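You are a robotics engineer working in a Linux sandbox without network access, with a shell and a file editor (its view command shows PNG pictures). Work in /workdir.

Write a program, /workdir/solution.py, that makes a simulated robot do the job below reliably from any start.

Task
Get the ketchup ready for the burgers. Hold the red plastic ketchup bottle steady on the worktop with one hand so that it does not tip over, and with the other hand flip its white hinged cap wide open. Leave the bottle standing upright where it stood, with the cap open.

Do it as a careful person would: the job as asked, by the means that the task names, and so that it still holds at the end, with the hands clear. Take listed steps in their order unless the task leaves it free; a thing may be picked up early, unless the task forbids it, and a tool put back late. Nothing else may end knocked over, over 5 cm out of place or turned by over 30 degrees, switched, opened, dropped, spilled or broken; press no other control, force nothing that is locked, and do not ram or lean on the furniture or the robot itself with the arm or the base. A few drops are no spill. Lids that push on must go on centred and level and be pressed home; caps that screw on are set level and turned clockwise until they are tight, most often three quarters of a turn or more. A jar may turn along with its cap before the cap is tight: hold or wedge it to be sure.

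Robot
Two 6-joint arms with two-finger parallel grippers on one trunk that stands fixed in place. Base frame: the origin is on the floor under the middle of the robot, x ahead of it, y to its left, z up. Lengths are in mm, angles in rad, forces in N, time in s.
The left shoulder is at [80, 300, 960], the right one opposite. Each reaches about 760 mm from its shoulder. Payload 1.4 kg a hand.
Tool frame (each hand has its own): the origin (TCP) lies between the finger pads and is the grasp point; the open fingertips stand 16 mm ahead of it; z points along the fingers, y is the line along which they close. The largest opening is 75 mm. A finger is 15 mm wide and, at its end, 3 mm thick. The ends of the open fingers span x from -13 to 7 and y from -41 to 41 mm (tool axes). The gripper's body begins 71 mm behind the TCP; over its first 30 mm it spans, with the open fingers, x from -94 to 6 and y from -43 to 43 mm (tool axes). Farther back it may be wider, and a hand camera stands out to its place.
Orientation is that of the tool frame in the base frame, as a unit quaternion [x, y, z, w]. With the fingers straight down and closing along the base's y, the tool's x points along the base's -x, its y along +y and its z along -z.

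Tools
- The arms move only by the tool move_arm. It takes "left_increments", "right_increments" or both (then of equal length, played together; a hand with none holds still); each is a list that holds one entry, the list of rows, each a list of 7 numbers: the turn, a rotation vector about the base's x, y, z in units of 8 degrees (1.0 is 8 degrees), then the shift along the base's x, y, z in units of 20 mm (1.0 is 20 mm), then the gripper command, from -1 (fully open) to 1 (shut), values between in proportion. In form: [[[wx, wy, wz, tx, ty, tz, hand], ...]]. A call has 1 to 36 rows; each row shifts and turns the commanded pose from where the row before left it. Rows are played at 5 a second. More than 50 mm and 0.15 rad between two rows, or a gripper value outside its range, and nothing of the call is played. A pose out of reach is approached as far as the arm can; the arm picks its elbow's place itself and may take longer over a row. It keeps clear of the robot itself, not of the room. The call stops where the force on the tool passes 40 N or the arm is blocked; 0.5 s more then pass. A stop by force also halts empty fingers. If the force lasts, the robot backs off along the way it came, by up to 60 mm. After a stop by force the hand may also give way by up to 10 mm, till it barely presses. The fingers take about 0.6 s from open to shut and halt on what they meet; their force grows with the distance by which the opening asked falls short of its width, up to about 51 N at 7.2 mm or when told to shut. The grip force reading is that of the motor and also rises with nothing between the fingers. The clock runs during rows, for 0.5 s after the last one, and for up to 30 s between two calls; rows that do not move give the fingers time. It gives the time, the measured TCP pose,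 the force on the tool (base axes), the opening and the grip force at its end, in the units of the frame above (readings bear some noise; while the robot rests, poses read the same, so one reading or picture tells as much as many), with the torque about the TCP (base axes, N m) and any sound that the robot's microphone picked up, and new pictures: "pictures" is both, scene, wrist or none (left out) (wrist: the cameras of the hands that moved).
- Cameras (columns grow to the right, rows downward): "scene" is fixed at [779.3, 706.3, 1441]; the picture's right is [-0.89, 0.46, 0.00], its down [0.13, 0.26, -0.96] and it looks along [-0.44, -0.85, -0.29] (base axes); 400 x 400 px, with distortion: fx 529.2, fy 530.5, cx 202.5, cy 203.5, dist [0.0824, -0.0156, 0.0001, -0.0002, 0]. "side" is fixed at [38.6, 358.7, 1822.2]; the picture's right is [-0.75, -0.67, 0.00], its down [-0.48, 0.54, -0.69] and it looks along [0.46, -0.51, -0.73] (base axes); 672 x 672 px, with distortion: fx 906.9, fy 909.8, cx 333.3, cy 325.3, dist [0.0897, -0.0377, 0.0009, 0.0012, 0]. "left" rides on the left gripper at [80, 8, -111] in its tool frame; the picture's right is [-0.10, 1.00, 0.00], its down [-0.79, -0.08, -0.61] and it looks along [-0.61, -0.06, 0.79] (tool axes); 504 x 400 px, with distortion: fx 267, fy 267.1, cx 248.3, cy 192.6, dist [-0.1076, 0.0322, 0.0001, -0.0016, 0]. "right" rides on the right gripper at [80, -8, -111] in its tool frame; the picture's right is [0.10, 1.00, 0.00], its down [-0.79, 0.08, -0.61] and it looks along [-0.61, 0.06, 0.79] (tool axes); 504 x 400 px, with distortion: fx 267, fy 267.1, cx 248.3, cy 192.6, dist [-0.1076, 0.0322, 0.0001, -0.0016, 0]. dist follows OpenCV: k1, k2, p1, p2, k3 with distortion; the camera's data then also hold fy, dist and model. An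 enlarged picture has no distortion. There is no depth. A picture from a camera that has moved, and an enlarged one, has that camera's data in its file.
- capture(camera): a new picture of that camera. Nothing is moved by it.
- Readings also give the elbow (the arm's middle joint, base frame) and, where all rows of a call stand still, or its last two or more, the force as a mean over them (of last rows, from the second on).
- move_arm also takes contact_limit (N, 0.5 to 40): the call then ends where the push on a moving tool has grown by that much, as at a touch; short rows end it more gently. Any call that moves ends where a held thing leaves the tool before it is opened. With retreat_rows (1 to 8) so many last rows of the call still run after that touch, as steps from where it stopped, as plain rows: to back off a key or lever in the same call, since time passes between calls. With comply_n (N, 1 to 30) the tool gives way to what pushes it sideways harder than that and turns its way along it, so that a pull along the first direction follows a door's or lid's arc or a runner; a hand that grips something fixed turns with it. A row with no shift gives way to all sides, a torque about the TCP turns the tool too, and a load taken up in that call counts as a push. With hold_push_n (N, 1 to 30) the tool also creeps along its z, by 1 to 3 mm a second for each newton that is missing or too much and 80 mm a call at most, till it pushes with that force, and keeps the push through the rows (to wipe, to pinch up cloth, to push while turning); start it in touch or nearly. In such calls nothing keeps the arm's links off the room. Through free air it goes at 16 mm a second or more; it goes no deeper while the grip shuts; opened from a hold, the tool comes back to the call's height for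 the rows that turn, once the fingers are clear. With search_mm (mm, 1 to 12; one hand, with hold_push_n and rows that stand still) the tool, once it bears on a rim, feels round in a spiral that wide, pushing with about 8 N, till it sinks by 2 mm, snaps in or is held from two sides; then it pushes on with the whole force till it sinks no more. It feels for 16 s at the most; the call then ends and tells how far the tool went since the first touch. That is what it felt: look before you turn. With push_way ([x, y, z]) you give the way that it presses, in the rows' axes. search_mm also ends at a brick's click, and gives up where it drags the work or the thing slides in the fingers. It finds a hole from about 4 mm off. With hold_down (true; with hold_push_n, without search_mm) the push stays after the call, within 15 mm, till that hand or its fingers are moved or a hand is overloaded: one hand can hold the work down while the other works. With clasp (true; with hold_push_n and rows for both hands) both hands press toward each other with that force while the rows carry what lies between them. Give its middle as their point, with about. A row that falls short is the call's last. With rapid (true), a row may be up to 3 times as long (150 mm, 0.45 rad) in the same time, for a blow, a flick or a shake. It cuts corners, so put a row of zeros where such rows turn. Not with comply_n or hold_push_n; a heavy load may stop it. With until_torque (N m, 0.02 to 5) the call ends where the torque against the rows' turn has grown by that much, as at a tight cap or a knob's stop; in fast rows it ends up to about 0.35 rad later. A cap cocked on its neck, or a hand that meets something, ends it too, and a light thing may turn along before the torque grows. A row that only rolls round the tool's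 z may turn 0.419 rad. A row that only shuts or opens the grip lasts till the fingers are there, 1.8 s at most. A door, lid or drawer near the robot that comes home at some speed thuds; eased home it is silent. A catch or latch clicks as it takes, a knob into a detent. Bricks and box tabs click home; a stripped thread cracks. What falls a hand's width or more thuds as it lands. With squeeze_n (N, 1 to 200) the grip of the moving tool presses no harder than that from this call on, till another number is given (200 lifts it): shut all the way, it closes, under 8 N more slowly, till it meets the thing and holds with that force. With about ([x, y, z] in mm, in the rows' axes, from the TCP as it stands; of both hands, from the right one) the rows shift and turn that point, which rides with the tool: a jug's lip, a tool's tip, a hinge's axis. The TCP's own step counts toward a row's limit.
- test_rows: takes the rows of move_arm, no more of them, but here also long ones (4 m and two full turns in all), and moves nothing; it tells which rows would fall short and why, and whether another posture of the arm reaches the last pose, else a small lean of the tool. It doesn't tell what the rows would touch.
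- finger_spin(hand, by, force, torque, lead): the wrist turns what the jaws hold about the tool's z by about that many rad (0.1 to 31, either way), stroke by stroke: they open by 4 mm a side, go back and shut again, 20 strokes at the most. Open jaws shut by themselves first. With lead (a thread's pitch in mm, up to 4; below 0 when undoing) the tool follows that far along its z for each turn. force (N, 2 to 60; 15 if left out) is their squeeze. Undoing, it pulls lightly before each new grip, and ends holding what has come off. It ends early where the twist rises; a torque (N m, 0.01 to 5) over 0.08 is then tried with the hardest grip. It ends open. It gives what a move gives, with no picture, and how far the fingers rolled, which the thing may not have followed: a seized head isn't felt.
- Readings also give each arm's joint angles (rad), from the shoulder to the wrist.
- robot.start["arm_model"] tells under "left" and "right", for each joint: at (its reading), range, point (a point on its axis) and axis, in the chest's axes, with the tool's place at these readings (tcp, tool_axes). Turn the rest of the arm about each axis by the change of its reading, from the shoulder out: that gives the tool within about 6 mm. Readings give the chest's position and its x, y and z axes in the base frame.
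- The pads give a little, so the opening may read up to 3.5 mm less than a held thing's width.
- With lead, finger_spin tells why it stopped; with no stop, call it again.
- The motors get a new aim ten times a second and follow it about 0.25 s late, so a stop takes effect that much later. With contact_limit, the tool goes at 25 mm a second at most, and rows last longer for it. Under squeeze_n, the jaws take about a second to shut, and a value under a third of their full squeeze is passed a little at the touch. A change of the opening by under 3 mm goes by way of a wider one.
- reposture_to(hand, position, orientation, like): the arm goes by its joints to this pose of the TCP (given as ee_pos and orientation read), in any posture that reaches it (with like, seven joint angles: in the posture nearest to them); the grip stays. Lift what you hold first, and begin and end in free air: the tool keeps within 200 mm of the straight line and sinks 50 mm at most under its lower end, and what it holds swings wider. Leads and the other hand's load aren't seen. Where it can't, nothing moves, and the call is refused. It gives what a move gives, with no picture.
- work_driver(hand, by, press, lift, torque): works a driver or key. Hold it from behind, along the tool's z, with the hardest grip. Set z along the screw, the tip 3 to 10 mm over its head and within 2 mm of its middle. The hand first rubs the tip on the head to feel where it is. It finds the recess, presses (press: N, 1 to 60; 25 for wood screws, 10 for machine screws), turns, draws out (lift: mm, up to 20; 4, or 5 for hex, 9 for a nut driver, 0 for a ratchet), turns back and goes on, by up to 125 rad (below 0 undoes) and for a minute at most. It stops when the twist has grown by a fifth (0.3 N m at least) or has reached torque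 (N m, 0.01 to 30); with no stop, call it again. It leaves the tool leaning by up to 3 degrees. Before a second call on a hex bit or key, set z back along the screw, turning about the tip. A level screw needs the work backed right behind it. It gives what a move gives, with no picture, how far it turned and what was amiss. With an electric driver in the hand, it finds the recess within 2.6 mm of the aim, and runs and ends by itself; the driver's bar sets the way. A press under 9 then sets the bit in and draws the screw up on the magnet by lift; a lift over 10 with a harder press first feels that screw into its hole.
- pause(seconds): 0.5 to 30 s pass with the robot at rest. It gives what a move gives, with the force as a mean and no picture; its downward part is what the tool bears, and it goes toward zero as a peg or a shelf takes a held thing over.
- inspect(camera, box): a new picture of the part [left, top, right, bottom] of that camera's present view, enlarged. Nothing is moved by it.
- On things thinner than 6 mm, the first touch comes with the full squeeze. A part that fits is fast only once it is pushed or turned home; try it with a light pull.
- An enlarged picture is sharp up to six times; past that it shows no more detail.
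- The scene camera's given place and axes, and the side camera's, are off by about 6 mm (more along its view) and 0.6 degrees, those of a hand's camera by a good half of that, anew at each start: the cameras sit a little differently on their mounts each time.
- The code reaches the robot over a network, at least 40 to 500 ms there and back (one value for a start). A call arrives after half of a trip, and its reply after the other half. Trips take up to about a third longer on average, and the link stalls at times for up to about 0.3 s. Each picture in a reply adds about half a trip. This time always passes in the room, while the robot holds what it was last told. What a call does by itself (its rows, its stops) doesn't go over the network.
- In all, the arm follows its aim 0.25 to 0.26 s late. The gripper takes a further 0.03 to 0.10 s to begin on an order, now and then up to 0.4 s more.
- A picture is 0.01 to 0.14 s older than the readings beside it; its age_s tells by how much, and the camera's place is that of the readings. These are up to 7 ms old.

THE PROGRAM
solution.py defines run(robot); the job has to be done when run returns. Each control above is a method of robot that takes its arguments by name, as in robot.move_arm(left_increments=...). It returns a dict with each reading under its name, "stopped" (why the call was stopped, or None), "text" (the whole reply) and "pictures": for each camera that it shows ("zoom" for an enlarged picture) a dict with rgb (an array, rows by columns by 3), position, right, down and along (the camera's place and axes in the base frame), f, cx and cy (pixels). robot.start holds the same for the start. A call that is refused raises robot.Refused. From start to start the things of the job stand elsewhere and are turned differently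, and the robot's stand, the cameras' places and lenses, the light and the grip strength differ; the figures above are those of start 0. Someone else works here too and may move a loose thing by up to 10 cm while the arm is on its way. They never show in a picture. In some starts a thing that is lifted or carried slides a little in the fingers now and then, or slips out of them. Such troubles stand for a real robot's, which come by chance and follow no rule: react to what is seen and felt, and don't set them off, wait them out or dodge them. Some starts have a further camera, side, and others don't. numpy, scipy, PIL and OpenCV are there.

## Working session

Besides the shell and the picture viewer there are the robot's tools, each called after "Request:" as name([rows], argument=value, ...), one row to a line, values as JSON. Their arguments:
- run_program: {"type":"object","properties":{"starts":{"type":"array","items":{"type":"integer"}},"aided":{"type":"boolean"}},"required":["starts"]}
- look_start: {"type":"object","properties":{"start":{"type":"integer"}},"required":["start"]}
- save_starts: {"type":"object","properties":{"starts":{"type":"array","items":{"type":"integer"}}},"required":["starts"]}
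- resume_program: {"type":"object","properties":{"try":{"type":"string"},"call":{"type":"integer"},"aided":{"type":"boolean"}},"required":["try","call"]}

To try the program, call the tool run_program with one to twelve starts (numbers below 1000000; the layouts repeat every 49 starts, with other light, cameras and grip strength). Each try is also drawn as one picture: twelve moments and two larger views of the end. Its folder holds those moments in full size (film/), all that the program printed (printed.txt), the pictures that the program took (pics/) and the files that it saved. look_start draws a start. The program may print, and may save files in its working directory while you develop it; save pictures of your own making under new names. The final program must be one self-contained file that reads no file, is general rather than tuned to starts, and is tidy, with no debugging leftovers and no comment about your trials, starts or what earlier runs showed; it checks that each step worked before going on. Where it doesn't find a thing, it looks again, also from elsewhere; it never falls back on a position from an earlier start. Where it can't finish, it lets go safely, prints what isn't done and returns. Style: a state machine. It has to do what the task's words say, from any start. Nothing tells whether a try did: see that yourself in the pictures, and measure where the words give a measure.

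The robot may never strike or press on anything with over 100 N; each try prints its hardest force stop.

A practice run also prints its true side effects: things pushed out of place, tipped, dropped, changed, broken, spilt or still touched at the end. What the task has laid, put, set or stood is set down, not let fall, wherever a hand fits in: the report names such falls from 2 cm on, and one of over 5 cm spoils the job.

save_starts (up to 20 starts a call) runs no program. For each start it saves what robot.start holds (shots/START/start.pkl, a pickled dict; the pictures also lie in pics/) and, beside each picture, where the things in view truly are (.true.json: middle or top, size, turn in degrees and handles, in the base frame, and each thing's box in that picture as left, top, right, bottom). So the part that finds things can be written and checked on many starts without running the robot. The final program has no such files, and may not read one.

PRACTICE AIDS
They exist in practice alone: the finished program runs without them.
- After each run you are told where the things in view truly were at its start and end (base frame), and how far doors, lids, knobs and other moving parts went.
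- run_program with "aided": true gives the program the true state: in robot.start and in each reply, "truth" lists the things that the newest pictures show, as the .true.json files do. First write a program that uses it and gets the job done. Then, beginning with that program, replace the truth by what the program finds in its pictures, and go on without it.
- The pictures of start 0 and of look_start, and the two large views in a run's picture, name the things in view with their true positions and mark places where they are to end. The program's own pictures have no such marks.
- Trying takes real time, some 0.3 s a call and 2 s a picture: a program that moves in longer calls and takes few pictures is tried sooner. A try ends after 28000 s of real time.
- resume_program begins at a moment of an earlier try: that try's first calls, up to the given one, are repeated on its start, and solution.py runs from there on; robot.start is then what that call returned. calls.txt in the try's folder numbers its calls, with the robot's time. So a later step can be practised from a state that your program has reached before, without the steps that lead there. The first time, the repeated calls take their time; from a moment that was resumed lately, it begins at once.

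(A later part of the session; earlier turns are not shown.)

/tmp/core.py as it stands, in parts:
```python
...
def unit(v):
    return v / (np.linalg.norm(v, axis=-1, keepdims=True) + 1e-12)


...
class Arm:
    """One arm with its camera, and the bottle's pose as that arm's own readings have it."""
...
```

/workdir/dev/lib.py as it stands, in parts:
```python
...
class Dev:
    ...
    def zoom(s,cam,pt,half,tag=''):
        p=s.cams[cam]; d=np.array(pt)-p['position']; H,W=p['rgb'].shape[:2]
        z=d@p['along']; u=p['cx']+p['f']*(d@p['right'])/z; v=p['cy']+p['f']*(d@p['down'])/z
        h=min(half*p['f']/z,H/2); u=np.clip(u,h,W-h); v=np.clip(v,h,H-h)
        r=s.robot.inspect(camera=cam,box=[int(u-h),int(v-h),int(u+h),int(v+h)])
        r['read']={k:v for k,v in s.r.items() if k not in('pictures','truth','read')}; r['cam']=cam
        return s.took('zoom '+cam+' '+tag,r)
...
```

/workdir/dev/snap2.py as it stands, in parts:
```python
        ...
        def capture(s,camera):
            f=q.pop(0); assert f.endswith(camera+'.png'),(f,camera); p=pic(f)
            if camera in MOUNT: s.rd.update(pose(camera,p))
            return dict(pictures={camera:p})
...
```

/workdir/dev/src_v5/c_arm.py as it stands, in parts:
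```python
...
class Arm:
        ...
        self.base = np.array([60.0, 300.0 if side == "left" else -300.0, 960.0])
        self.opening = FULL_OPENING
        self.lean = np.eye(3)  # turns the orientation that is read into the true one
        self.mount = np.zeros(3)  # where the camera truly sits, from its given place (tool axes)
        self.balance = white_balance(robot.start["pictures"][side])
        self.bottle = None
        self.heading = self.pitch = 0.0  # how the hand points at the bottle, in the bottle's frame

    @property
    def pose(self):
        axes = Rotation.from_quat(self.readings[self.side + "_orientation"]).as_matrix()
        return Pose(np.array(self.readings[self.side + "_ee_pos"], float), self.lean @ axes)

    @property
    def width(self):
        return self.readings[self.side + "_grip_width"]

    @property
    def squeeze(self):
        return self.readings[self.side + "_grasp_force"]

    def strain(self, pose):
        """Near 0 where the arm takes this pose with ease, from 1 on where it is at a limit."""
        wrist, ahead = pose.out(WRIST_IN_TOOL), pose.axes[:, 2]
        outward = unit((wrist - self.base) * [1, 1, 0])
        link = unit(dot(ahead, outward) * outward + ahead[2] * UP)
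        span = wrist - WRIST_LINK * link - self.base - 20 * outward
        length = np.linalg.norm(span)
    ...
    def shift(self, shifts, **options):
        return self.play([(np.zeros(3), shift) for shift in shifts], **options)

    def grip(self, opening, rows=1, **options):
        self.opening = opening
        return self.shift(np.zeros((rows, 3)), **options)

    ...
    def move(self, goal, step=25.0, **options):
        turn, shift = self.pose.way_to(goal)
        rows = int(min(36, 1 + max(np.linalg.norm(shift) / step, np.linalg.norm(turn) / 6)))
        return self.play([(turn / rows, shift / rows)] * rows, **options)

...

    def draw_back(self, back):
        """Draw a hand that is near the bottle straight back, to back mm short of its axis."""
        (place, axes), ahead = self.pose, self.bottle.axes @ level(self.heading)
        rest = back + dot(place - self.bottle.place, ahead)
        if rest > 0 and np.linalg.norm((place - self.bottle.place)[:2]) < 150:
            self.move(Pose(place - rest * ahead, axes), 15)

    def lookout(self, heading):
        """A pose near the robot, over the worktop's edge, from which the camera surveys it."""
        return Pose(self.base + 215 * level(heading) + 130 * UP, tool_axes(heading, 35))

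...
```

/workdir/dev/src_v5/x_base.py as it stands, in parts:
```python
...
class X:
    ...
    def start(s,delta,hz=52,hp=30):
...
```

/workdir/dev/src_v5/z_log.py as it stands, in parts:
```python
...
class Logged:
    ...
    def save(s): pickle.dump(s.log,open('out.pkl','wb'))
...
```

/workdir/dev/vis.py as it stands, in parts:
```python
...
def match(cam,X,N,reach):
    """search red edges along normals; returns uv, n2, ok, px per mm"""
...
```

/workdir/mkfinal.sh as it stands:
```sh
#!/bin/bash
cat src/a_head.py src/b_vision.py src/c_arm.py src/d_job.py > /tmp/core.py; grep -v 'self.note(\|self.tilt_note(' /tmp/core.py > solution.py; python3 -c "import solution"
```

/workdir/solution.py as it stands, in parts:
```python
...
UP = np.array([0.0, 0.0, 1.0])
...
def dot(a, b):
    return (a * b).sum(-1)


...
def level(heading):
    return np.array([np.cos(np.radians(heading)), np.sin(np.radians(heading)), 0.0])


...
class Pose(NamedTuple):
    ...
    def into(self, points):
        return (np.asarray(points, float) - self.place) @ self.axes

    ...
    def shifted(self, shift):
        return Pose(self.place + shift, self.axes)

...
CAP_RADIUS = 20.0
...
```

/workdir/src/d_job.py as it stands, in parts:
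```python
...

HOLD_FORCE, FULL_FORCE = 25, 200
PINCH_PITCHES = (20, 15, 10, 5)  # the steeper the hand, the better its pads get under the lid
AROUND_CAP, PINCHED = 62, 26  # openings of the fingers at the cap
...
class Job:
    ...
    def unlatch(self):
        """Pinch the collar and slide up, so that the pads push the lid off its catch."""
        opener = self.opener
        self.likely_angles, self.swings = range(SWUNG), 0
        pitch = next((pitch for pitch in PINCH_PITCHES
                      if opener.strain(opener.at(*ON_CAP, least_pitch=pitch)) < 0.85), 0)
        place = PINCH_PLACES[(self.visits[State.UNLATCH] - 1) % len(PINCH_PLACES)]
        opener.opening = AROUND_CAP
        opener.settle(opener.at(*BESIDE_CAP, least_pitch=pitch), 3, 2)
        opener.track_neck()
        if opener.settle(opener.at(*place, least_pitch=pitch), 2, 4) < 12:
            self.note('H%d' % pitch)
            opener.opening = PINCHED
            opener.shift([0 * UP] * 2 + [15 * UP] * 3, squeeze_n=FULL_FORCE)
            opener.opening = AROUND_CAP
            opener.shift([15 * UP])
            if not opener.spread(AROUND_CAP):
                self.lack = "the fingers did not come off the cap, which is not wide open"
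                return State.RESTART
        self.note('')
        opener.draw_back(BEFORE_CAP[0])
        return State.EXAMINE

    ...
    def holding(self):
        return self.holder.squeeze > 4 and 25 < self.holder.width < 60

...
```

Request:
resume_program(try="126_start8090", call=43, aided=true)

```text
start 8090: the program ran to its end; ended at 57 s after 13 calls; force stops 1, the hardest at 44 N; side effects: ketchup is still touched; picture: runs/129_start8090/film.png
truly, at the start (base frame, mm): tomato ketchup bottle middle [492.0, 102.0, 1008.0], turned 9.0 degrees; tomato ketchup bottle flip lid middle [492.0, 102.0, 1110.0], turned to -0.0 degrees (shut 0.0, open 150.0); kitchen roll middle [428.0, -417.0, 1025.0], turned -60.0 degrees; dish brush middle [400.0, -625.0, 930.0], turned -78.0 degrees; washing-up liquid middle [410.0, -800.0, 979.0], turned -90.0 degrees; washing-up liquid pump middle [420.0, -800.0, 1079.0], slid to -0.0 (shut 0.0, open 13.0); bun top middle [681.0, 282.0, 931.0]; serving platter middle [682.0, 225.0, 920.0], turned -90.0 degrees; sponge middle [550.0, -680.0, 926.0]; bun top middle [681.0, 169.0, 931.0]; tongs middle [618.0, 566.0, 925.0], turned 92.0 degrees
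truly, at the end (base frame, mm): tomato ketchup bottle middle [469.0, 95.0, 1013.0]; tomato ketchup bottle flip lid middle [470.0, 125.0, 1129.0], turned to 99.5 degrees (shut 0.0, open 150.0); bun top middle [681.0, 169.0, 931.0]; serving platter middle [682.0, 225.0, 920.0], turned -90.0 degrees; bun top middle [681.0, 282.0, 931.0]
truly, parts that move: tomato ketchup bottle flip lid turns from 0 (shut) to 150 (open) degrees: -0 at the start, -0 to 99.5 on the way, 99.5 at the end; washing-up liquid pump slides from 0 (shut) to 13 (open) mm: -0 at the start, -0 to -0 on the way, -0 at the end
0 None lid 2.5 [463.0, 120.0, 1106.0] [467.0, 95.0, 1011.0] O [0. 0. 0.] 34.3 49.8 H [0. 0. 0.] 40.5 23.4
loose None lid 10.1 [465.0, 119.0, 1108.0] [468.0, 95.0, 1012.0] O [-12.  -3.  13.] 40.1 0.8 H [-8. -1.  0.] 40.0 21.1
back None lid 0.6 [464.0, 115.0, 1107.0] [468.0, 92.0, 1010.0] O [-15. -48.  17.] 40.9 5.5 H [-8. -4. -1.] 40.0 21.0
up None lid 99.5 [467.0, 118.0, 1109.0] [469.0, 95.0, 1013.0] O [-19. -51.  17.] 61.8 0.2 H [-7. -1.  1.] 39.3 17.0
spread True lid 99.5 [467.0, 118.0, 1109.0] [469.0, 95.0, 1013.0] O [-19. -52.  17.] 61.8 0.1 H [-7. -1.  1.] 39.5 16.3
out None lid 99.5 [467.0, 119.0, 1109.0] [469.0, 95.0, 1013.0] O [ -16. -109.   14.] 61.8 0.1 H [-7. -1.  1.] 39.6 16.0
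```

Request:
resume_program(try="069_start5001", call=44, aided=true)

```text
start 5001: the program ran to its end; ended at 60 s after 13 calls; force stops 1, the hardest at 56 N; side effects: ketchup is still touched; picture: runs/130_start5001/film.png
truly, at the start (base frame, mm): tomato ketchup bottle middle [463.0, -44.0, 1008.0], turned -18.0 degrees; tomato ketchup bottle flip lid middle [463.0, -44.0, 1110.0], turned to -0.0 degrees (shut 0.0, open 150.0); kitchen roll middle [478.0, -417.0, 1025.0], turned -60.0 degrees; dish brush middle [450.0, -625.0, 930.0], turned -78.0 degrees; bun top middle [731.0, 282.0, 931.0]; serving platter middle [732.0, 225.0, 920.0], turned -90.0 degrees; tongs middle [668.0, 566.0, 925.0], turned 92.0 degrees; bun top middle [731.0, 169.0, 931.0]
truly, at the end (base frame, mm): tomato ketchup bottle middle [471.0, -63.0, 1011.0]; tomato ketchup bottle flip lid middle [471.0, -53.0, 1128.0], turned to 61.4 degrees (shut 0.0, open 150.0); kitchen roll middle [478.0, -417.0, 1025.0], turned -60.0 degrees; bun top middle [731.0, 169.0, 931.0]; serving platter middle [732.0, 225.0, 920.0], turned -90.0 degrees; bun top middle [731.0, 282.0, 931.0]; mayonnaise tub middle [878.0, -197.0, 946.0], turned -90.0 degrees
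truly, parts that move: tomato ketchup bottle flip lid turns from 0 (shut) to 150 (open) degrees: -0 at the start, -0 to 61.4 on the way, 61.4 at the end
0 None lid 0.8 [472.0, -52.0, 1108.0] [468.0, -63.0, 1009.0] O [0. 0. 0.] 30.2 11.5 H [0. 0. 0.] 40.5 21.2
loose None lid 0.9 [476.0, -53.0, 1108.0] [470.0, -63.0, 1009.0] O [  1. -10.   9.] 40.0 0.1 H [15. -2.  2.] 39.7 20.9
back None lid 0.9 [479.0, -53.0, 1108.0] [471.0, -63.0, 1009.0] O [ -7. -45.  14.] 40.0 0.1 H [16. -2.  2.] 39.7 20.7
up None lid 1.1 [480.0, -53.0, 1107.0] [472.0, -63.0, 1009.0] O [-11. -49.  18.] 61.9 0.2 H [16. -2.  1.] 39.7 20.4
spread True lid 1.6 [480.0, -53.0, 1107.0] [472.0, -63.0, 1009.0] O [-10. -49.  18.] 61.9 0.0 H [16. -2.  1.] 39.7 20.4
out None lid 61.4 [480.0, -53.0, 1109.0] [471.0, -63.0, 1011.0] O [ -17. -110.    6.] 61.9 0.1 H [17. -2.  3.] 39.0 17.8
```

```bash
cd /workdir && python3 - <<'E'
import re
p='src/c_arm.py'; s=open(p).read()
old=s[s.index("    def draw_back(self, back):"):s.index("    def lookout(self, heading):")]
new='''    @property
    def past_axis(self):
        """How far the hand has gone beyond the bottle's axis."""
        return dot(self.bottle.into(self.pose.place), level(self.heading))

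    def draw_back(self, back):
        """Draw a hand that is near the bottle straight back, to back mm short of its axis."""
        rest = back + self.past_axis
        if rest > 0 and np.linalg.norm((self.pose.place - self.bottle.place)[:2]) < 150:
            self.move(self.pose.shifted(-rest * self.bottle.axes @ level(self.heading)), 15)

'''
s=s.replace(old,new); open(p,'w').write(s)
p='src/d_job.py'; s=open(p).read()
i=s.index("            opener.opening = AROUND_CAP\n            opener.shift([15 * UP])")
s=s[:i]+'''            if opener.squeeze > GRIPPING and opener.past_axis > CAP_RADIUS:
                opener.grip(2 * CAP_RADIUS)  # opened wide this far in, it could pry the holder open
                opener.draw_back(0)
'''+s[i:]
s=s.replace("HOLD_FORCE, FULL_FORCE = 25, 200","GRIPPING, HOLD_FORCE, FULL_FORCE = 4, 25, 200").replace("self.holder.squeeze > 4 and","self.holder.squeeze > GRIPPING and")
open(p,'w').write(s)
E
./mkfinal.sh; diff dev/solution_v5.py solution.py; awk 'length>101' solution.py; cp solution.py dev/solution_v7.py; mkdir -p dev/src_v7; cp src/{a_head,b_vision,c_arm,d_job}.py dev/src_v7/; md5sum solution.py
```

```text
556a557,561
>     @property
>     def past_axis(self):
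>         """How far the hand has gone beyond the bottle's axis."""
>         return dot(self.bottle.into(self.pose.place), level(self.heading))
> 
559,562c564,566
<         (place, axes), ahead = self.pose, self.bottle.axes @ level(self.heading)
<         rest = back + dot(place - self.bottle.place, ahead)
<         if rest > 0 and np.linalg.norm((place - self.bottle.place)[:2]) < 150:
<             self.move(Pose(place - rest * ahead, axes), 15)
---
>         rest = back + self.past_axis
>         if rest > 0 and np.linalg.norm((self.pose.place - self.bottle.place)[:2]) < 150:
>             self.move(self.pose.shifted(-rest * self.bottle.axes @ level(self.heading)), 15)
641c645
< HOLD_FORCE, FULL_FORCE = 25, 200
---
> GRIPPING, HOLD_FORCE, FULL_FORCE = 4, 25, 200
794a799,801
>             if opener.squeeze > GRIPPING and opener.past_axis > CAP_RADIUS:
>                 opener.grip(2 * CAP_RADIUS)  # opened wide this far in, it could pry the holder open
>                 opener.draw_back(0)
935c942
<         return self.holder.squeeze > 4 and 25 < self.holder.width < 60
---
>         return self.holder.squeeze > GRIPPING and 25 < self.holder.width < 60
c9f0a37f904fa886cf93060a1063a2ef  solution.py
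```

Request:
run_program(starts=[8090,8095,8096,8097,8098,8099,8100,8101,8102,8103,8104,8139])

```text
start 8090: the program ran to its end; ended at 93 s after 84 calls; force stops 1, the hardest at 40 N; side effects: none; picture: runs/131_start8090/film.png
truly, at the start (base frame, mm): tomato ketchup bottle middle [492.0, 102.0, 1008.0], turned 9.0 degrees; tomato ketchup bottle flip lid middle [492.0, 102.0, 1110.0], turned to -0.0 degrees (shut 0.0, open 150.0); kitchen roll middle [428.0, -417.0, 1025.0], turned -60.0 degrees; dish brush middle [400.0, -625.0, 930.0], turned -78.0 degrees; washing-up liquid middle [410.0, -800.0, 979.0], turned -90.0 degrees; washing-up liquid pump middle [420.0, -800.0, 1079.0], slid to -0.0 (shut 0.0, open 13.0); bun top middle [681.0, 282.0, 931.0]; serving platter middle [682.0, 225.0, 920.0], turned -90.0 degrees; sponge middle [550.0, -680.0, 926.0]; bun top middle [681.0, 169.0, 931.0]; tongs middle [618.0, 566.0, 925.0], turned 92.0 degrees
truly, at the end (base frame, mm): tomato ketchup bottle middle [497.0, 108.0, 1010.0]; tomato ketchup bottle flip lid middle [490.0, 146.0, 1113.0], turned to 150.0 degrees (shut 0.0, open 150.0); kitchen roll middle [428.0, -417.0, 1025.0], turned -60.0 degrees; bun top middle [681.0, 169.0, 931.0]
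truly, parts that move: tomato ketchup bottle flip lid turns from 0 (shut) to 150 (open) degrees: -0 at the start, -0 to 150 on the way, 150 at the end; washing-up liquid pump slides from 0 (shut) to 13 (open) mm: -0 at the start, -0 to -0 on the way, -0 at the end
Done: the bottle stands in place, its cap about 150 degrees open.

start 8095: the program ran to its end; ended at 131 s after 128 calls; force stops 1, the hardest at 40 N; side effects: none; picture: runs/131_start8095/film.png
truly, at the start (base frame, mm): tomato ketchup bottle middle [443.0, -111.0, 1008.0], turned -156.0 degrees; tomato ketchup bottle flip lid middle [443.0, -111.0, 1110.0], turned to -0.0 degrees (shut 0.0, open 150.0); kitchen roll middle [428.0, -417.0, 1025.0], turned -60.0 degrees; dish brush middle [400.0, -625.0, 930.0], turned -78.0 degrees; bun top middle [681.0, 282.0, 931.0]; serving platter middle [682.0, 225.0, 920.0], turned -90.0 degrees; washing-up liquid middle [410.0, -800.0, 979.0], turned -90.0 degrees; washing-up liquid pump middle [420.0, -800.0, 1079.0], slid to -0.0 (shut 0.0, open 13.0); bun top middle [681.0, 169.0, 931.0]; sponge middle [550.0, -680.0, 926.0]; tongs middle [618.0, 566.0, 925.0], turned 92.0 degrees; tap lever middle [654.0, -595.0, 965.0], turned to -0.0 degrees (shut 0.0, open 50.0)
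truly, at the end (base frame, mm): tomato ketchup bottle middle [449.0, -114.0, 1010.0]; tomato ketchup bottle flip lid middle [462.0, -152.0, 1113.0], turned to 149.7 degrees (shut 0.0, open 150.0); kitchen roll middle [428.0, -417.0, 1025.0], turned -60.0 degrees
truly, parts that move: tomato ketchup bottle flip lid turns from 0 (shut) to 150 (open) degrees: -0 at the start, -0 to 149.7 on the way, 149.7 at the end; washing-up liquid pump slides from 0 (shut) to 13 (open) mm: -0 at the start, -0 to -0 on the way, -0 at the end; tap lever turns from 0 (shut) to 50 (open) degrees: -0 at the start, -0 to -0 on the way, -0 at the end
Done: the bottle stands in place, its cap about 150 degrees open.

start 8096: the program ran to its end; ended at 173 s after 191 calls; force stops 0; side effects: none; picture: runs/131_start8096/film.png
truly, at the start (base frame, mm): tomato ketchup bottle middle [489.0, 70.0, 1008.0], turned 47.0 degrees; tomato ketchup bottle flip lid middle [489.0, 70.0, 1110.0], turned to -0.0 degrees (shut 0.0, open 150.0); kitchen roll middle [528.0, -367.0, 1025.0], turned -60.0 degrees; dish brush middle [500.0, -575.0, 930.0], turned -78.0 degrees
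truly, at the end (base frame, mm): tomato ketchup bottle middle [491.0, 77.0, 1010.0]; tomato ketchup bottle flip lid middle [461.0, 104.0, 1113.0], turned to 150.0 degrees (shut 0.0, open 150.0); kitchen roll middle [528.0, -367.0, 1025.0], turned -60.0 degrees
truly, parts that move: tomato ketchup bottle flip lid turns from 0 (shut) to 150 (open) degrees: -0 at the start, -0 to 150 on the way, 150 at the end
Done: the bottle stands in place, its cap about 144 degrees open.

start 8097: the program ran to its end; ended at 91 s after 89 calls; force stops 1, the hardest at 40 N; side effects: none; picture: runs/131_start8097/film.png
truly, at the start (base frame, mm): tomato ketchup bottle middle [588.0, -122.0, 1008.0], turned -164.0 degrees; tomato ketchup bottle flip lid middle [588.0, -122.0, 1110.0], turned to -0.0 degrees (shut 0.0, open 150.0); kitchen roll middle [478.0, -467.0, 1025.0], turned -60.0 degrees; dish brush middle [450.0, -675.0, 930.0], turned -78.0 degrees; serving platter middle [732.0, 175.0, 920.0], turned -90.0 degrees
truly, at the end (base frame, mm): tomato ketchup bottle middle [586.0, -122.0, 1010.0]; tomato ketchup bottle flip lid middle [595.0, -161.0, 1113.0], turned to 150.0 degrees (shut 0.0, open 150.0); kitchen roll middle [478.0, -467.0, 1025.0], turned -60.0 degrees
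truly, parts that move: tomato ketchup bottle flip lid turns from 0 (shut) to 150 (open) degrees: -0 at the start, -0 to 150 on the way, 150 at the end
Done: the bottle stands in place, its cap about 147 degrees open.

start 8098: the program ran to its end; ended at 610 s after 600 calls; force stops 9, the hardest at 40 N; side effects: none; picture: runs/131_start8098/film.png
truly, at the start (base frame, mm): tomato ketchup bottle middle [586.0, -27.0, 1008.0], turned 14.0 degrees; tomato ketchup bottle flip lid middle [586.0, -27.0, 1110.0], turned to -0.0 degrees (shut 0.0, open 150.0); kitchen roll middle [578.0, -417.0, 1025.0], turned -60.0 degrees; dish brush middle [550.0, -625.0, 930.0], turned -78.0 degrees; bun top middle [831.0, 282.0, 931.0]; serving platter middle [832.0, 225.0, 920.0], turned -90.0 degrees
truly, at the end (base frame, mm): tomato ketchup bottle middle [592.0, -34.0, 1008.0]; tomato ketchup bottle flip lid middle [593.0, -35.0, 1109.0], turned to 0.3 degrees (shut 0.0, open 150.0); kitchen roll middle [578.0, -417.0, 1025.0], turned -60.0 degrees
truly, parts that move: tomato ketchup bottle flip lid turns from 0 (shut) to 150 (open) degrees: -0 at the start, -0 to 42.9 on the way, 0.3 at the end
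Not done: the cap is open by only about 3 degrees.

start 8099: the program ran to its end; ended at 99 s after 93 calls; force stops 0; side effects: none; picture: runs/131_start8099/film.png
truly, at the start (base frame, mm): tomato ketchup bottle middle [465.0, -37.0, 1008.0], turned 78.0 degrees; tomato ketchup bottle flip lid middle [465.0, -37.0, 1110.0], turned to -0.0 degrees (shut 0.0, open 150.0); kitchen roll middle [528.0, -467.0, 1025.0], turned -60.0 degrees
truly, at the end (base frame, mm): tomato ketchup bottle middle [467.0, -40.0, 1010.0]; tomato ketchup bottle flip lid middle [428.0, -32.0, 1113.0], turned to 150.0 degrees (shut 0.0, open 150.0); kitchen roll middle [528.0, -467.0, 1025.0], turned -60.0 degrees
truly, parts that move: tomato ketchup bottle flip lid turns from 0 (shut) to 150 (open) degrees: -0 at the start, -0 to 150 on the way, 150 at the end
Done: the bottle stands in place, its cap about 147 degrees open.

start 8100: the program ran to its end; ended at 132 s after 127 calls; force stops 0; side effects: none; picture: runs/131_start8100/film.png
truly, at the start (base frame, mm): tomato ketchup bottle middle [483.0, 98.0, 1008.0], turned -148.0 degrees; tomato ketchup bottle flip lid middle [483.0, 98.0, 1110.0], turned to -0.0 degrees (shut 0.0, open 150.0); kitchen roll middle [478.0, -467.0, 1025.0], turned -60.0 degrees; tongs middle [668.0, 516.0, 925.0], turned 92.0 degrees; dish brush middle [450.0, -675.0, 930.0], turned -78.0 degrees; bun top middle [731.0, 232.0, 931.0]; serving platter middle [732.0, 175.0, 920.0], turned -90.0 degrees
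truly, at the end (base frame, mm): tomato ketchup bottle middle [486.0, 91.0, 1010.0]; tomato ketchup bottle flip lid middle [505.0, 57.0, 1113.0], turned to 150.0 degrees (shut 0.0, open 150.0); kitchen roll middle [478.0, -467.0, 1025.0], turned -60.0 degrees
truly, parts that move: tomato ketchup bottle flip lid turns from 0 (shut) to 150 (open) degrees: -0 at the start, -0 to 150 on the way, 150 at the end
Done: the bottle stands in place, its cap about 150 degrees open.

start 8101: the program ran to its end; ended at 88 s after 96 calls; force stops 0; side effects: none; picture: runs/131_start8101/film.png
truly, at the start (base frame, mm): tomato ketchup bottle middle [498.0, 55.0, 1008.0], turned 86.0 degrees; tomato ketchup bottle flip lid middle [498.0, 55.0, 1110.0], turned to -0.0 degrees (shut 0.0, open 150.0); kitchen roll middle [478.0, -417.0, 1025.0], turned -60.0 degrees; dish brush middle [450.0, -625.0, 930.0], turned -78.0 degrees; bun top middle [731.0, 282.0, 931.0]; serving platter middle [732.0, 225.0, 920.0], turned -90.0 degrees; tongs middle [668.0, 566.0, 925.0], turned 92.0 degrees; bun top middle [731.0, 169.0, 931.0]
truly, at the end (base frame, mm): tomato ketchup bottle middle [498.0, 55.0, 1010.0]; tomato ketchup bottle flip lid middle [459.0, 57.0, 1113.0], turned to 150.0 degrees (shut 0.0, open 150.0); kitchen roll middle [478.0, -417.0, 1025.0], turned -60.0 degrees
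truly, parts that move: tomato ketchup bottle flip lid turns from 0 (shut) to 150 (open) degrees: -0 at the start, -0 to 150 on the way, 150 at the end
Done: the bottle stands in place, its cap about 150 degrees open.

start 8102: the program ran to its end; ended at 139 s after 128 calls; force stops 1, the hardest at 40 N; side effects: none; picture: runs/131_start8102/film.png
truly, at the start (base frame, mm): tomato ketchup bottle middle [537.0, 65.0, 1008.0], turned -47.0 degrees; tomato ketchup bottle flip lid middle [537.0, 65.0, 1110.0], turned to -0.0 degrees (shut 0.0, open 150.0); kitchen roll middle [478.0, -467.0, 1025.0], turned -60.0 degrees; tongs middle [668.0, 516.0, 925.0], turned 92.0 degrees; bun top middle [731.0, 232.0, 931.0]; serving platter middle [732.0, 175.0, 920.0], turned -90.0 degrees
truly, at the end (base frame, mm): tomato ketchup bottle middle [536.0, 74.0, 1010.0]; tomato ketchup bottle flip lid middle [558.0, 107.0, 1113.0], turned to 150.0 degrees (shut 0.0, open 150.0); kitchen roll middle [478.0, -467.0, 1025.0], turned -60.0 degrees
truly, parts that move: tomato ketchup bottle flip lid turns from 0 (shut) to 150 (open) degrees: -0 at the start, -0 to 150 on the way, 150 at the end
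Done: the bottle stands in place, its cap about 150 degrees open.

start 8103: the program ran to its end; ended at 95 s after 86 calls; force stops 1, the hardest at 40 N; side effects: none; picture: runs/131_start8103/film.png
truly, at the start (base frame, mm): tomato ketchup bottle middle [492.0, 137.0, 1008.0], turned -153.0 degrees; tomato ketchup bottle flip lid middle [492.0, 137.0, 1110.0], turned to -0.0 degrees (shut 0.0, open 150.0); kitchen roll middle [478.0, -417.0, 1025.0], turned -60.0 degrees; dish brush middle [450.0, -625.0, 930.0], turned -78.0 degrees; bun top middle [731.0, 282.0, 931.0]; serving platter middle [732.0, 225.0, 920.0], turned -90.0 degrees; tongs middle [668.0, 566.0, 925.0], turned 92.0 degrees; bun top middle [731.0, 169.0, 931.0]
truly, at the end (base frame, mm): tomato ketchup bottle middle [495.0, 134.0, 1010.0]; tomato ketchup bottle flip lid middle [512.0, 98.0, 1113.0], turned to 150.0 degrees (shut 0.0, open 150.0); kitchen roll middle [478.0, -417.0, 1025.0], turned -60.0 degrees
truly, parts that move: tomato ketchup bottle flip lid turns from 0 (shut) to 150 (open) degrees: -0 at the start, -0 to 150 on the way, 150 at the end
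Done: the bottle stands in place, its cap about 150 degrees open.

start 8104: the program ran to its end; ended at 99 s after 87 calls; force stops 1, the hardest at 40 N; side effects: none; picture: runs/131_start8104/film.png
truly, at the start (base frame, mm): tomato ketchup bottle middle [473.0, 43.0, 1008.0], turned 154.0 degrees; tomato ketchup bottle flip lid middle [473.0, 43.0, 1110.0], turned to -0.0 degrees (shut 0.0, open 150.0); kitchen roll middle [528.0, -417.0, 1025.0], turned -60.0 degrees; dish brush middle [500.0, -625.0, 930.0], turned -78.0 degrees
truly, at the end (base frame, mm): tomato ketchup bottle middle [468.0, 46.0, 1010.0]; tomato ketchup bottle flip lid middle [448.0, 11.0, 1113.0], turned to 150.0 degrees (shut 0.0, open 150.0); kitchen roll middle [528.0, -417.0, 1025.0], turned -60.0 degrees
truly, parts that move: tomato ketchup bottle flip lid turns from 0 (shut) to 150 (open) degrees: -0 at the start, -0 to 150 on the way, 150 at the end
Done: the bottle stands in place, its cap about 153 degrees open.

start 8139: the program ran to its end; ended at 145 s after 111 calls; force stops 1, the hardest at 40 N; side effects: none; picture: runs/131_start8139/film.png
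truly, at the start (base frame, mm): tomato ketchup bottle middle [492.0, 102.0, 1008.0], turned 9.0 degrees; tomato ketchup bottle flip lid middle [492.0, 102.0, 1110.0], turned to -0.0 degrees (shut 0.0, open 150.0); kitchen roll middle [428.0, -417.0, 1025.0], turned -60.0 degrees; dish brush middle [400.0, -625.0, 930.0], turned -78.0 degrees; washing-up liquid middle [410.0, -800.0, 979.0], turned -90.0 degrees; bun top middle [681.0, 282.0, 931.0]; serving platter middle [682.0, 225.0, 920.0], turned -90.0 degrees; bun top middle [681.0, 169.0, 931.0]; tongs middle [618.0, 566.0, 925.0], turned 92.0 degrees
truly, at the end (base frame, mm): tomato ketchup bottle middle [493.0, 103.0, 1010.0]; tomato ketchup bottle flip lid middle [487.0, 142.0, 1113.0], turned to 150.0 degrees (shut 0.0, open 150.0); kitchen roll middle [428.0, -417.0, 1025.0], turned -60.0 degrees; bun top middle [681.0, 169.0, 931.0]
truly, parts that move: tomato ketchup bottle flip lid turns from 0 (shut) to 150 (open) degrees: -0 at the start, -0 to 150 on the way, 150 at the end; washing-up liquid pump slides from 0 (shut) to 13 (open) mm: -0 at the start, -0 to -0 on the way, -0 at the end
Done: the bottle stands in place, its cap about 150 degrees open.
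```

```bash
cd /workdir && python3 -c "
from PIL import Image, ImageDraw
import glob
fs=sorted(glob.glob('runs/131_start8098/pics/*zoom.png'))[2:]
print(len(fs))
sel=fs[:12]+fs[12::max(1,(len(fs)-12)//11)][:11]+fs[-1:]
m=Image.new('RGB',(6*260,4*260))
for k,f in enumerate(sel):
    i=Image.open(f).convert('RGB').resize((260,260),Image.LANCZOS).rotate(180); ImageDraw.Draw(i).text((4,4),f.split('/')[-1],fill=(255,255,0)); m.paste(i,((k%6)*260,(k//6)*260))
m.save('dev/m.png')
"
```

```text
74
```

View /workdir/dev/m.png

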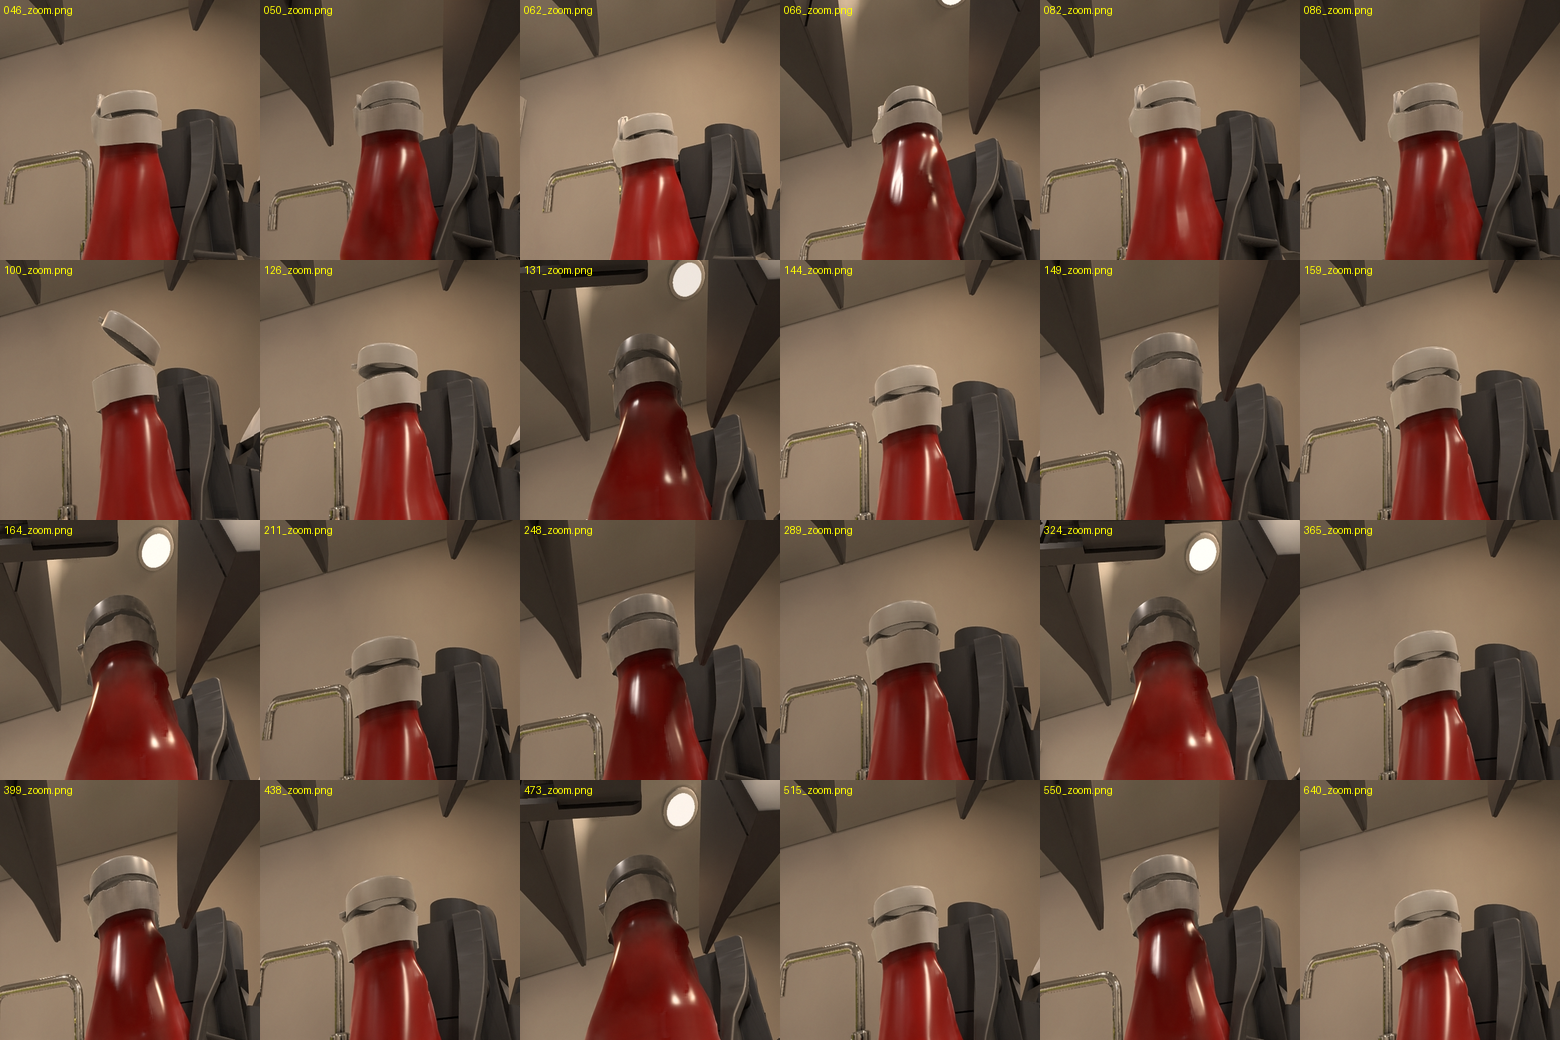

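```bash
cd /workdir && sed -n 64,100p runs/131_start8098/calls.txt | tr '\n' ';'; cat > solution.py <<'E'
import numpy as np
def run(robot):
    rd=dict(robot.start)
    side='right' if rd['right_ee_pos'][2]>rd['left_ee_pos'][2] else 'left'
    r=robot.capture(camera=side)
    T={x['name'].split()[-1]:x for x in r.get('truth') or []}
    print(side,'lid',T['lid']['now'],T['lid']['pivot'],rd['left_ee_pos'],rd['right_ee_pos'],rd['left_grip_width'],rd['right_grip_width'],rd['left_grasp_force'],rd['right_grasp_force'])
    robot.capture(camera='left' if side=='right' else 'right')
E
```

```text
64 75.2 s move_arm;65 76.5 s move_arm;66 78.4 s move_arm;67 79.3 s move_arm;68 79.5 s capture;69 79.8 s inspect;70 81.4 s move_arm;71 82.3 s move_arm;72 82.5 s capture;73 82.9 s inspect;74 84.3 s move_arm;75 85.2 s move_arm;76 87.6 s move_arm;77 89.0 s move_arm;78 89.9 s move_arm;79 91.4 s move_arm;80 92.8 s move_arm;81 94.4 s move_arm;82 95.3 s move_arm;83 95.5 s capture;84 95.8 s inspect;85 97.7 s move_arm;86 98.6 s move_arm;87 99.5 s move_arm;88 100.4 s move_arm;89 101.3 s move_arm;90 102.2 s move_arm;91 103.2 s move_arm;92 104.0 s move_arm;93 105.0 s move_arm;94 105.8 s move_arm;95 106.8 s move_arm;96 107.7 s move_arm;97 108.6 s move_arm;98 109.5 s move_arm;99 110.4 s move_arm;100 111.3 s move_arm;
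```

Request:
resume_program(try="131_start8098", call=90, aided=true)

```text
start 8098: the program ran to its end; ended at 103 s after 2 calls; force stops 0; side effects: ketchup is still touched; picture: runs/132_start8098/film.png
truly, at the start (base frame, mm): tomato ketchup bottle middle [586.0, -27.0, 1008.0], turned 14.0 degrees; tomato ketchup bottle flip lid middle [586.0, -27.0, 1110.0], turned to -0.0 degrees (shut 0.0, open 150.0); kitchen roll middle [578.0, -417.0, 1025.0], turned -60.0 degrees; dish brush middle [550.0, -625.0, 930.0], turned -78.0 degrees; bun top middle [831.0, 282.0, 931.0]; serving platter middle [832.0, 225.0, 920.0], turned -90.0 degrees
truly, at the end (base frame, mm): tomato ketchup bottle middle [579.0, -21.0, 1008.0]; tomato ketchup bottle flip lid middle [574.0, -16.0, 1121.0], turned to 41.0 degrees (shut 0.0, open 150.0); bun top middle [831.0, 169.0, 931.0]; serving platter middle [832.0, 225.0, 920.0], turned -90.0 degrees; kitchen roll middle [578.0, -417.0, 1025.0], turned -60.0 degrees; bun top middle [831.0, 282.0, 931.0]; mayonnaise tub middle [978.0, -197.0, 946.0], turned -90.0 degrees
truly, parts that move: tomato ketchup bottle flip lid turns from 0 (shut) to 150 (open) degrees: -0 at the start, -0 to 41.5 on the way, 41 at the end
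left lid 41.0 [561.0, -15.0, 1105.0] [570.6, -30.3, 1120.4] [578.9, -26.4, 1028.2] 74.6 38.7 0.0 18.5
```

```bash
cd /workdir; cp solution.py dev/peek.py; cp dev/solution_v7.py solution.py; sed -n 100,112p runs/131_start8098/calls.txt | tr '\n' ';'; python3 -c "
from PIL import Image
import glob
d=sorted(glob.glob('runs/13*_start8098'))[-1]
fs=sorted(glob.glob(d+'/pics/*.png'))[-2:]
ims=[Image.open(f).convert('RGB').resize((756,600),Image.LANCZOS) for f in fs]
m=Image.new('RGB',(1512,600))
for k,c in enumerate(ims): m.paste(c.rotate(180),(k*756,0))
m.save('dev/m.png'); print(fs)
"
```

```text
100 111.3 s move_arm;101 112.6 s move_arm;102 113.9 s move_arm;103 115.0 s move_arm;104 116.7 s move_arm;105 117.6 s move_arm;106 117.8 s capture;107 118.1 s inspect;108 120.0 s move_arm;109 121.0 s move_arm;110 121.2 s capture;111 121.5 s inspect;112 122.7 s move_arm;['runs/132_start8098/pics/109_left.png', 'runs/132_start8098/pics/110_right.png']
```

View /workdir/dev/m.png

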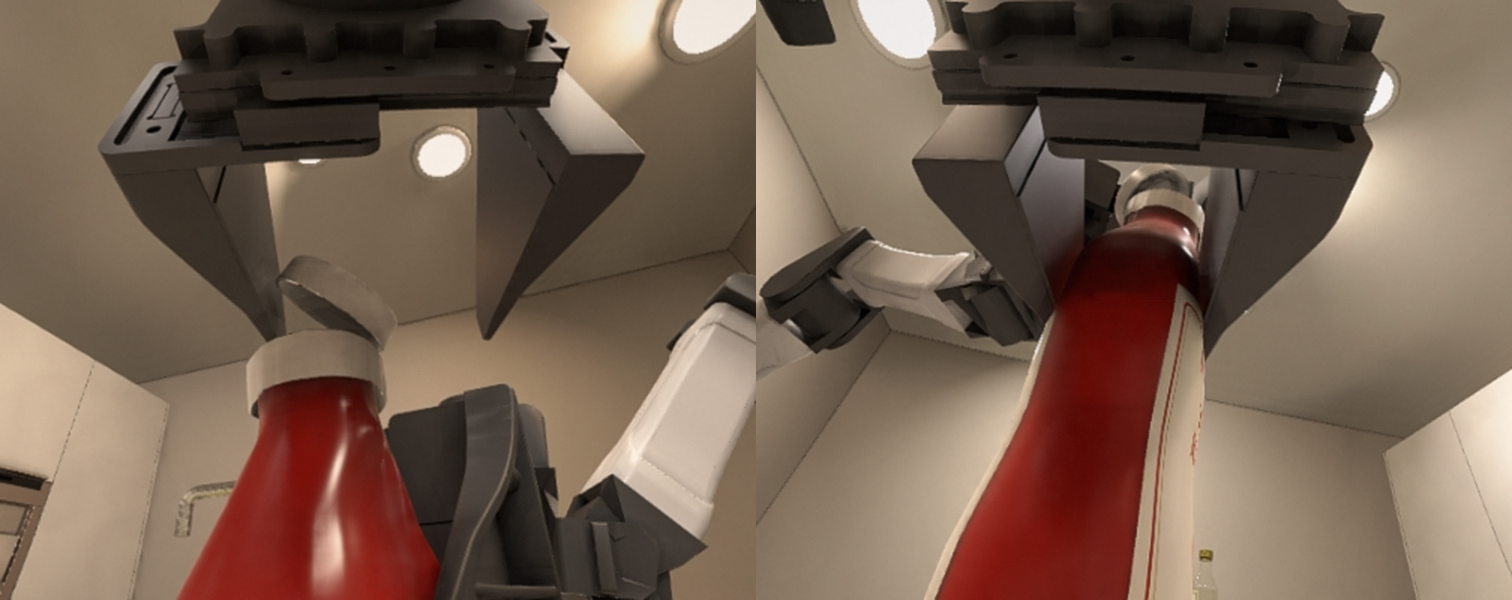

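```bash
cd /workdir && cat > dev/trans.py <<'E'
import glob,re
S=[];L=[]
for f in sorted(glob.glob('runs/*/printed.txt')):
    n=int(f.split('/')[1].split('_')[0])
    if n<60: continue
    parts=open(f).read().split('LID ')[1:]
    rows=[]
    for p in parts:
        m=re.match(r'(-?\d+)/(\d+)',p)
        if not m: continue
        t,e=int(m[1]),int(m[2]); a=t if t>=0 else e
        rows.append((a,'S' if 'tip' in p else 'L' if ' up ' in p else 'P'))
    for (a,k),(b,_) in zip(rows,rows[1:]):
        if k=='S' and 20<a<70: S.append((a,b,n))
        if k=='L' and (a>8 or b>12): L.append((a,b,n))
print('swing',sorted(S)); print('lift',sorted(L))
E
python3 dev/trans.py
```

```text
swing [(29, 150, 67), (33, 153, 69), (36, 147, 69), (36, 150, 69), (39, 0, 69), (39, 150, 67), (39, 150, 99), (42, 150, 99), (43, 132, 108), (43, 150, 125), (44, 29, 67), (44, 150, 67), (44, 150, 78), (45, 147, 69), (45, 150, 67), (45, 150, 67), (46, 150, 67), (46, 150, 99), (46, 150, 99), (47, 150, 108), (48, 147, 69), (48, 150, 69), (48, 150, 70), (48, 150, 70), (48, 150, 70), (48, 150, 70), (48, 153, 69), (50, 150, 67), (51, 141, 69), (53, 136, 78), (53, 150, 108), (54, 150, 70), (55, 150, 125), (56, 150, 108), (57, 150, 67), (57, 150, 69), (57, 150, 70), (60, 144, 70), (60, 150, 99), (61, 150, 108), (63, 147, 70), (63, 150, 69), (64, 150, 125), (65, 150, 67), (66, 147, 69), (66, 147, 70), (68, 150, 99), (68, 150, 99), (69, 147, 70)]
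lift [(0, 39, 99), (0, 48, 69), (1, 20, 99), (1, 33, 78), (1, 55, 125), (3, 72, 70), (3, 72, 70), (12, 45, 69), (14, 0, 67), (15, 63, 69), (18, 33, 69), (18, 48, 70), (18, 48, 70), (19, 47, 108), (20, 68, 99), (20, 85, 99), (21, 48, 70), (22, 45, 67), (25, 43, 108), (27, 60, 70), (27, 66, 70), (28, 39, 67), (29, 46, 99), (30, 36, 69), (33, 44, 78)]
```

```bash
cd /workdir && cat > dev/sw_tail.py <<'E'

def run(robot):
    rd=dict(robot.start)
    r=robot.capture(camera='left'); robot.start['pictures']=r['pictures']
    T={x['name'].split()[-1]:x for x in r['truth']}
    O=Arm(robot,'left',rd); P=O.pose
    ydir=unit(np.cross(UP,-np.array(T['lid']['axis'])))
    for y in range(-15,21,7):
        h=np.interp(y,*PROFILE)
        O.move(P.shifted((y+22)*ydir+(h-207)*UP))
        d=O.pose.place-P.place; a=''
        if y in (-1,20):
            a={x['name'].split()[-1]:x for x in robot.capture(camera='left')['truth']}['lid']['now']
        print(y,round(h),'at %.0f %.0f'%(d@ydir-22,d[2]+207),a,end='; ')
E
(cat dev/solution_v7.py; echo "PROFILE=((-15,-2,30),(207,212,213))"; cat dev/sw_tail.py) > solution.py
```

```text
(no output)
```

Request:
resume_program(try="131_start8098", call=90, aided=true)

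```text
start 8098: the program ran to its end; ended at 109 s after 9 calls; force stops 0; side effects: ketchup is still touched; picture: runs/133_start8098/film.png
truly, at the start (base frame, mm): tomato ketchup bottle middle [586.0, -27.0, 1008.0], turned 14.0 degrees; tomato ketchup bottle flip lid middle [586.0, -27.0, 1110.0], turned to -0.0 degrees (shut 0.0, open 150.0); kitchen roll middle [578.0, -417.0, 1025.0], turned -60.0 degrees; dish brush middle [550.0, -625.0, 930.0], turned -78.0 degrees; bun top middle [831.0, 282.0, 931.0]; serving platter middle [832.0, 225.0, 920.0], turned -90.0 degrees
truly, at the end (base frame, mm): tomato ketchup bottle middle [577.0, -21.0, 1008.0]; tomato ketchup bottle flip lid middle [576.0, -18.0, 1113.0], turned to 13.6 degrees (shut 0.0, open 150.0); bun top middle [831.0, 169.0, 931.0]; serving platter middle [832.0, 225.0, 920.0], turned -90.0 degrees; kitchen roll middle [578.0, -417.0, 1025.0], turned -60.0 degrees; bun top middle [831.0, 282.0, 931.0]; mayonnaise tub middle [978.0, -197.0, 946.0], turned -90.0 degrees
truly, parts that move: tomato ketchup bottle flip lid turns from 0 (shut) to 150 (open) degrees: -0 at the start, -0 to 42.9 on the way, 13.6 at the end
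-15 207 at -18 212 ; -8 210 at -9 212 ; -1 212 at 1 209 13.7; 6 212 at 8 211 ; 13 212 at 13 212 ; 20 213 at 20 213 13.6;
```

```bash
cd /workdir && (cat dev/solution_v7.py; echo "PROFILE=((-22,-1,13,30),(207,221,221,213))"; cat dev/sw_tail.py) > solution.py
```

```text
(no output)
```

Request:
resume_program(try="131_start8098", call=90, aided=true)

```text
start 8098: the program ran to its end; ended at 109 s after 9 calls; force stops 0; side effects: ketchup lid is still touched; ketchup is still touched; picture: runs/134_start8098/film.png
truly, at the start (base frame, mm): tomato ketchup bottle middle [586.0, -27.0, 1008.0], turned 14.0 degrees; tomato ketchup bottle flip lid middle [586.0, -27.0, 1110.0], turned to -0.0 degrees (shut 0.0, open 150.0); kitchen roll middle [578.0, -417.0, 1025.0], turned -60.0 degrees; dish brush middle [550.0, -625.0, 930.0], turned -78.0 degrees; bun top middle [831.0, 282.0, 931.0]; serving platter middle [832.0, 225.0, 920.0], turned -90.0 degrees
truly, at the end (base frame, mm): tomato ketchup bottle middle [578.0, -21.0, 1008.0]; tomato ketchup bottle flip lid middle [549.0, -15.0, 1124.0], turned to 107.2 degrees (shut 0.0, open 150.0); bun top middle [831.0, 169.0, 931.0]; serving platter middle [832.0, 225.0, 920.0], turned -90.0 degrees; kitchen roll middle [578.0, -417.0, 1025.0], turned -60.0 degrees; bun top middle [831.0, 282.0, 931.0]; mayonnaise tub middle [978.0, -197.0, 946.0], turned -90.0 degrees
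truly, parts that move: tomato ketchup bottle flip lid turns from 0 (shut) to 150 (open) degrees: -0 at the start, -0 to 107.2 on the way, 107.2 at the end
-15 212 at -17 213 ; -8 216 at -9 221 ; -1 221 at -1 221 70.8; 6 221 at 7 217 ; 13 221 at 14 218 ; 20 218 at 21 220 107.2;
```

```bash
cd /workdir && cp dev/solution_v7.py solution.py
```

```text
(no output)
```

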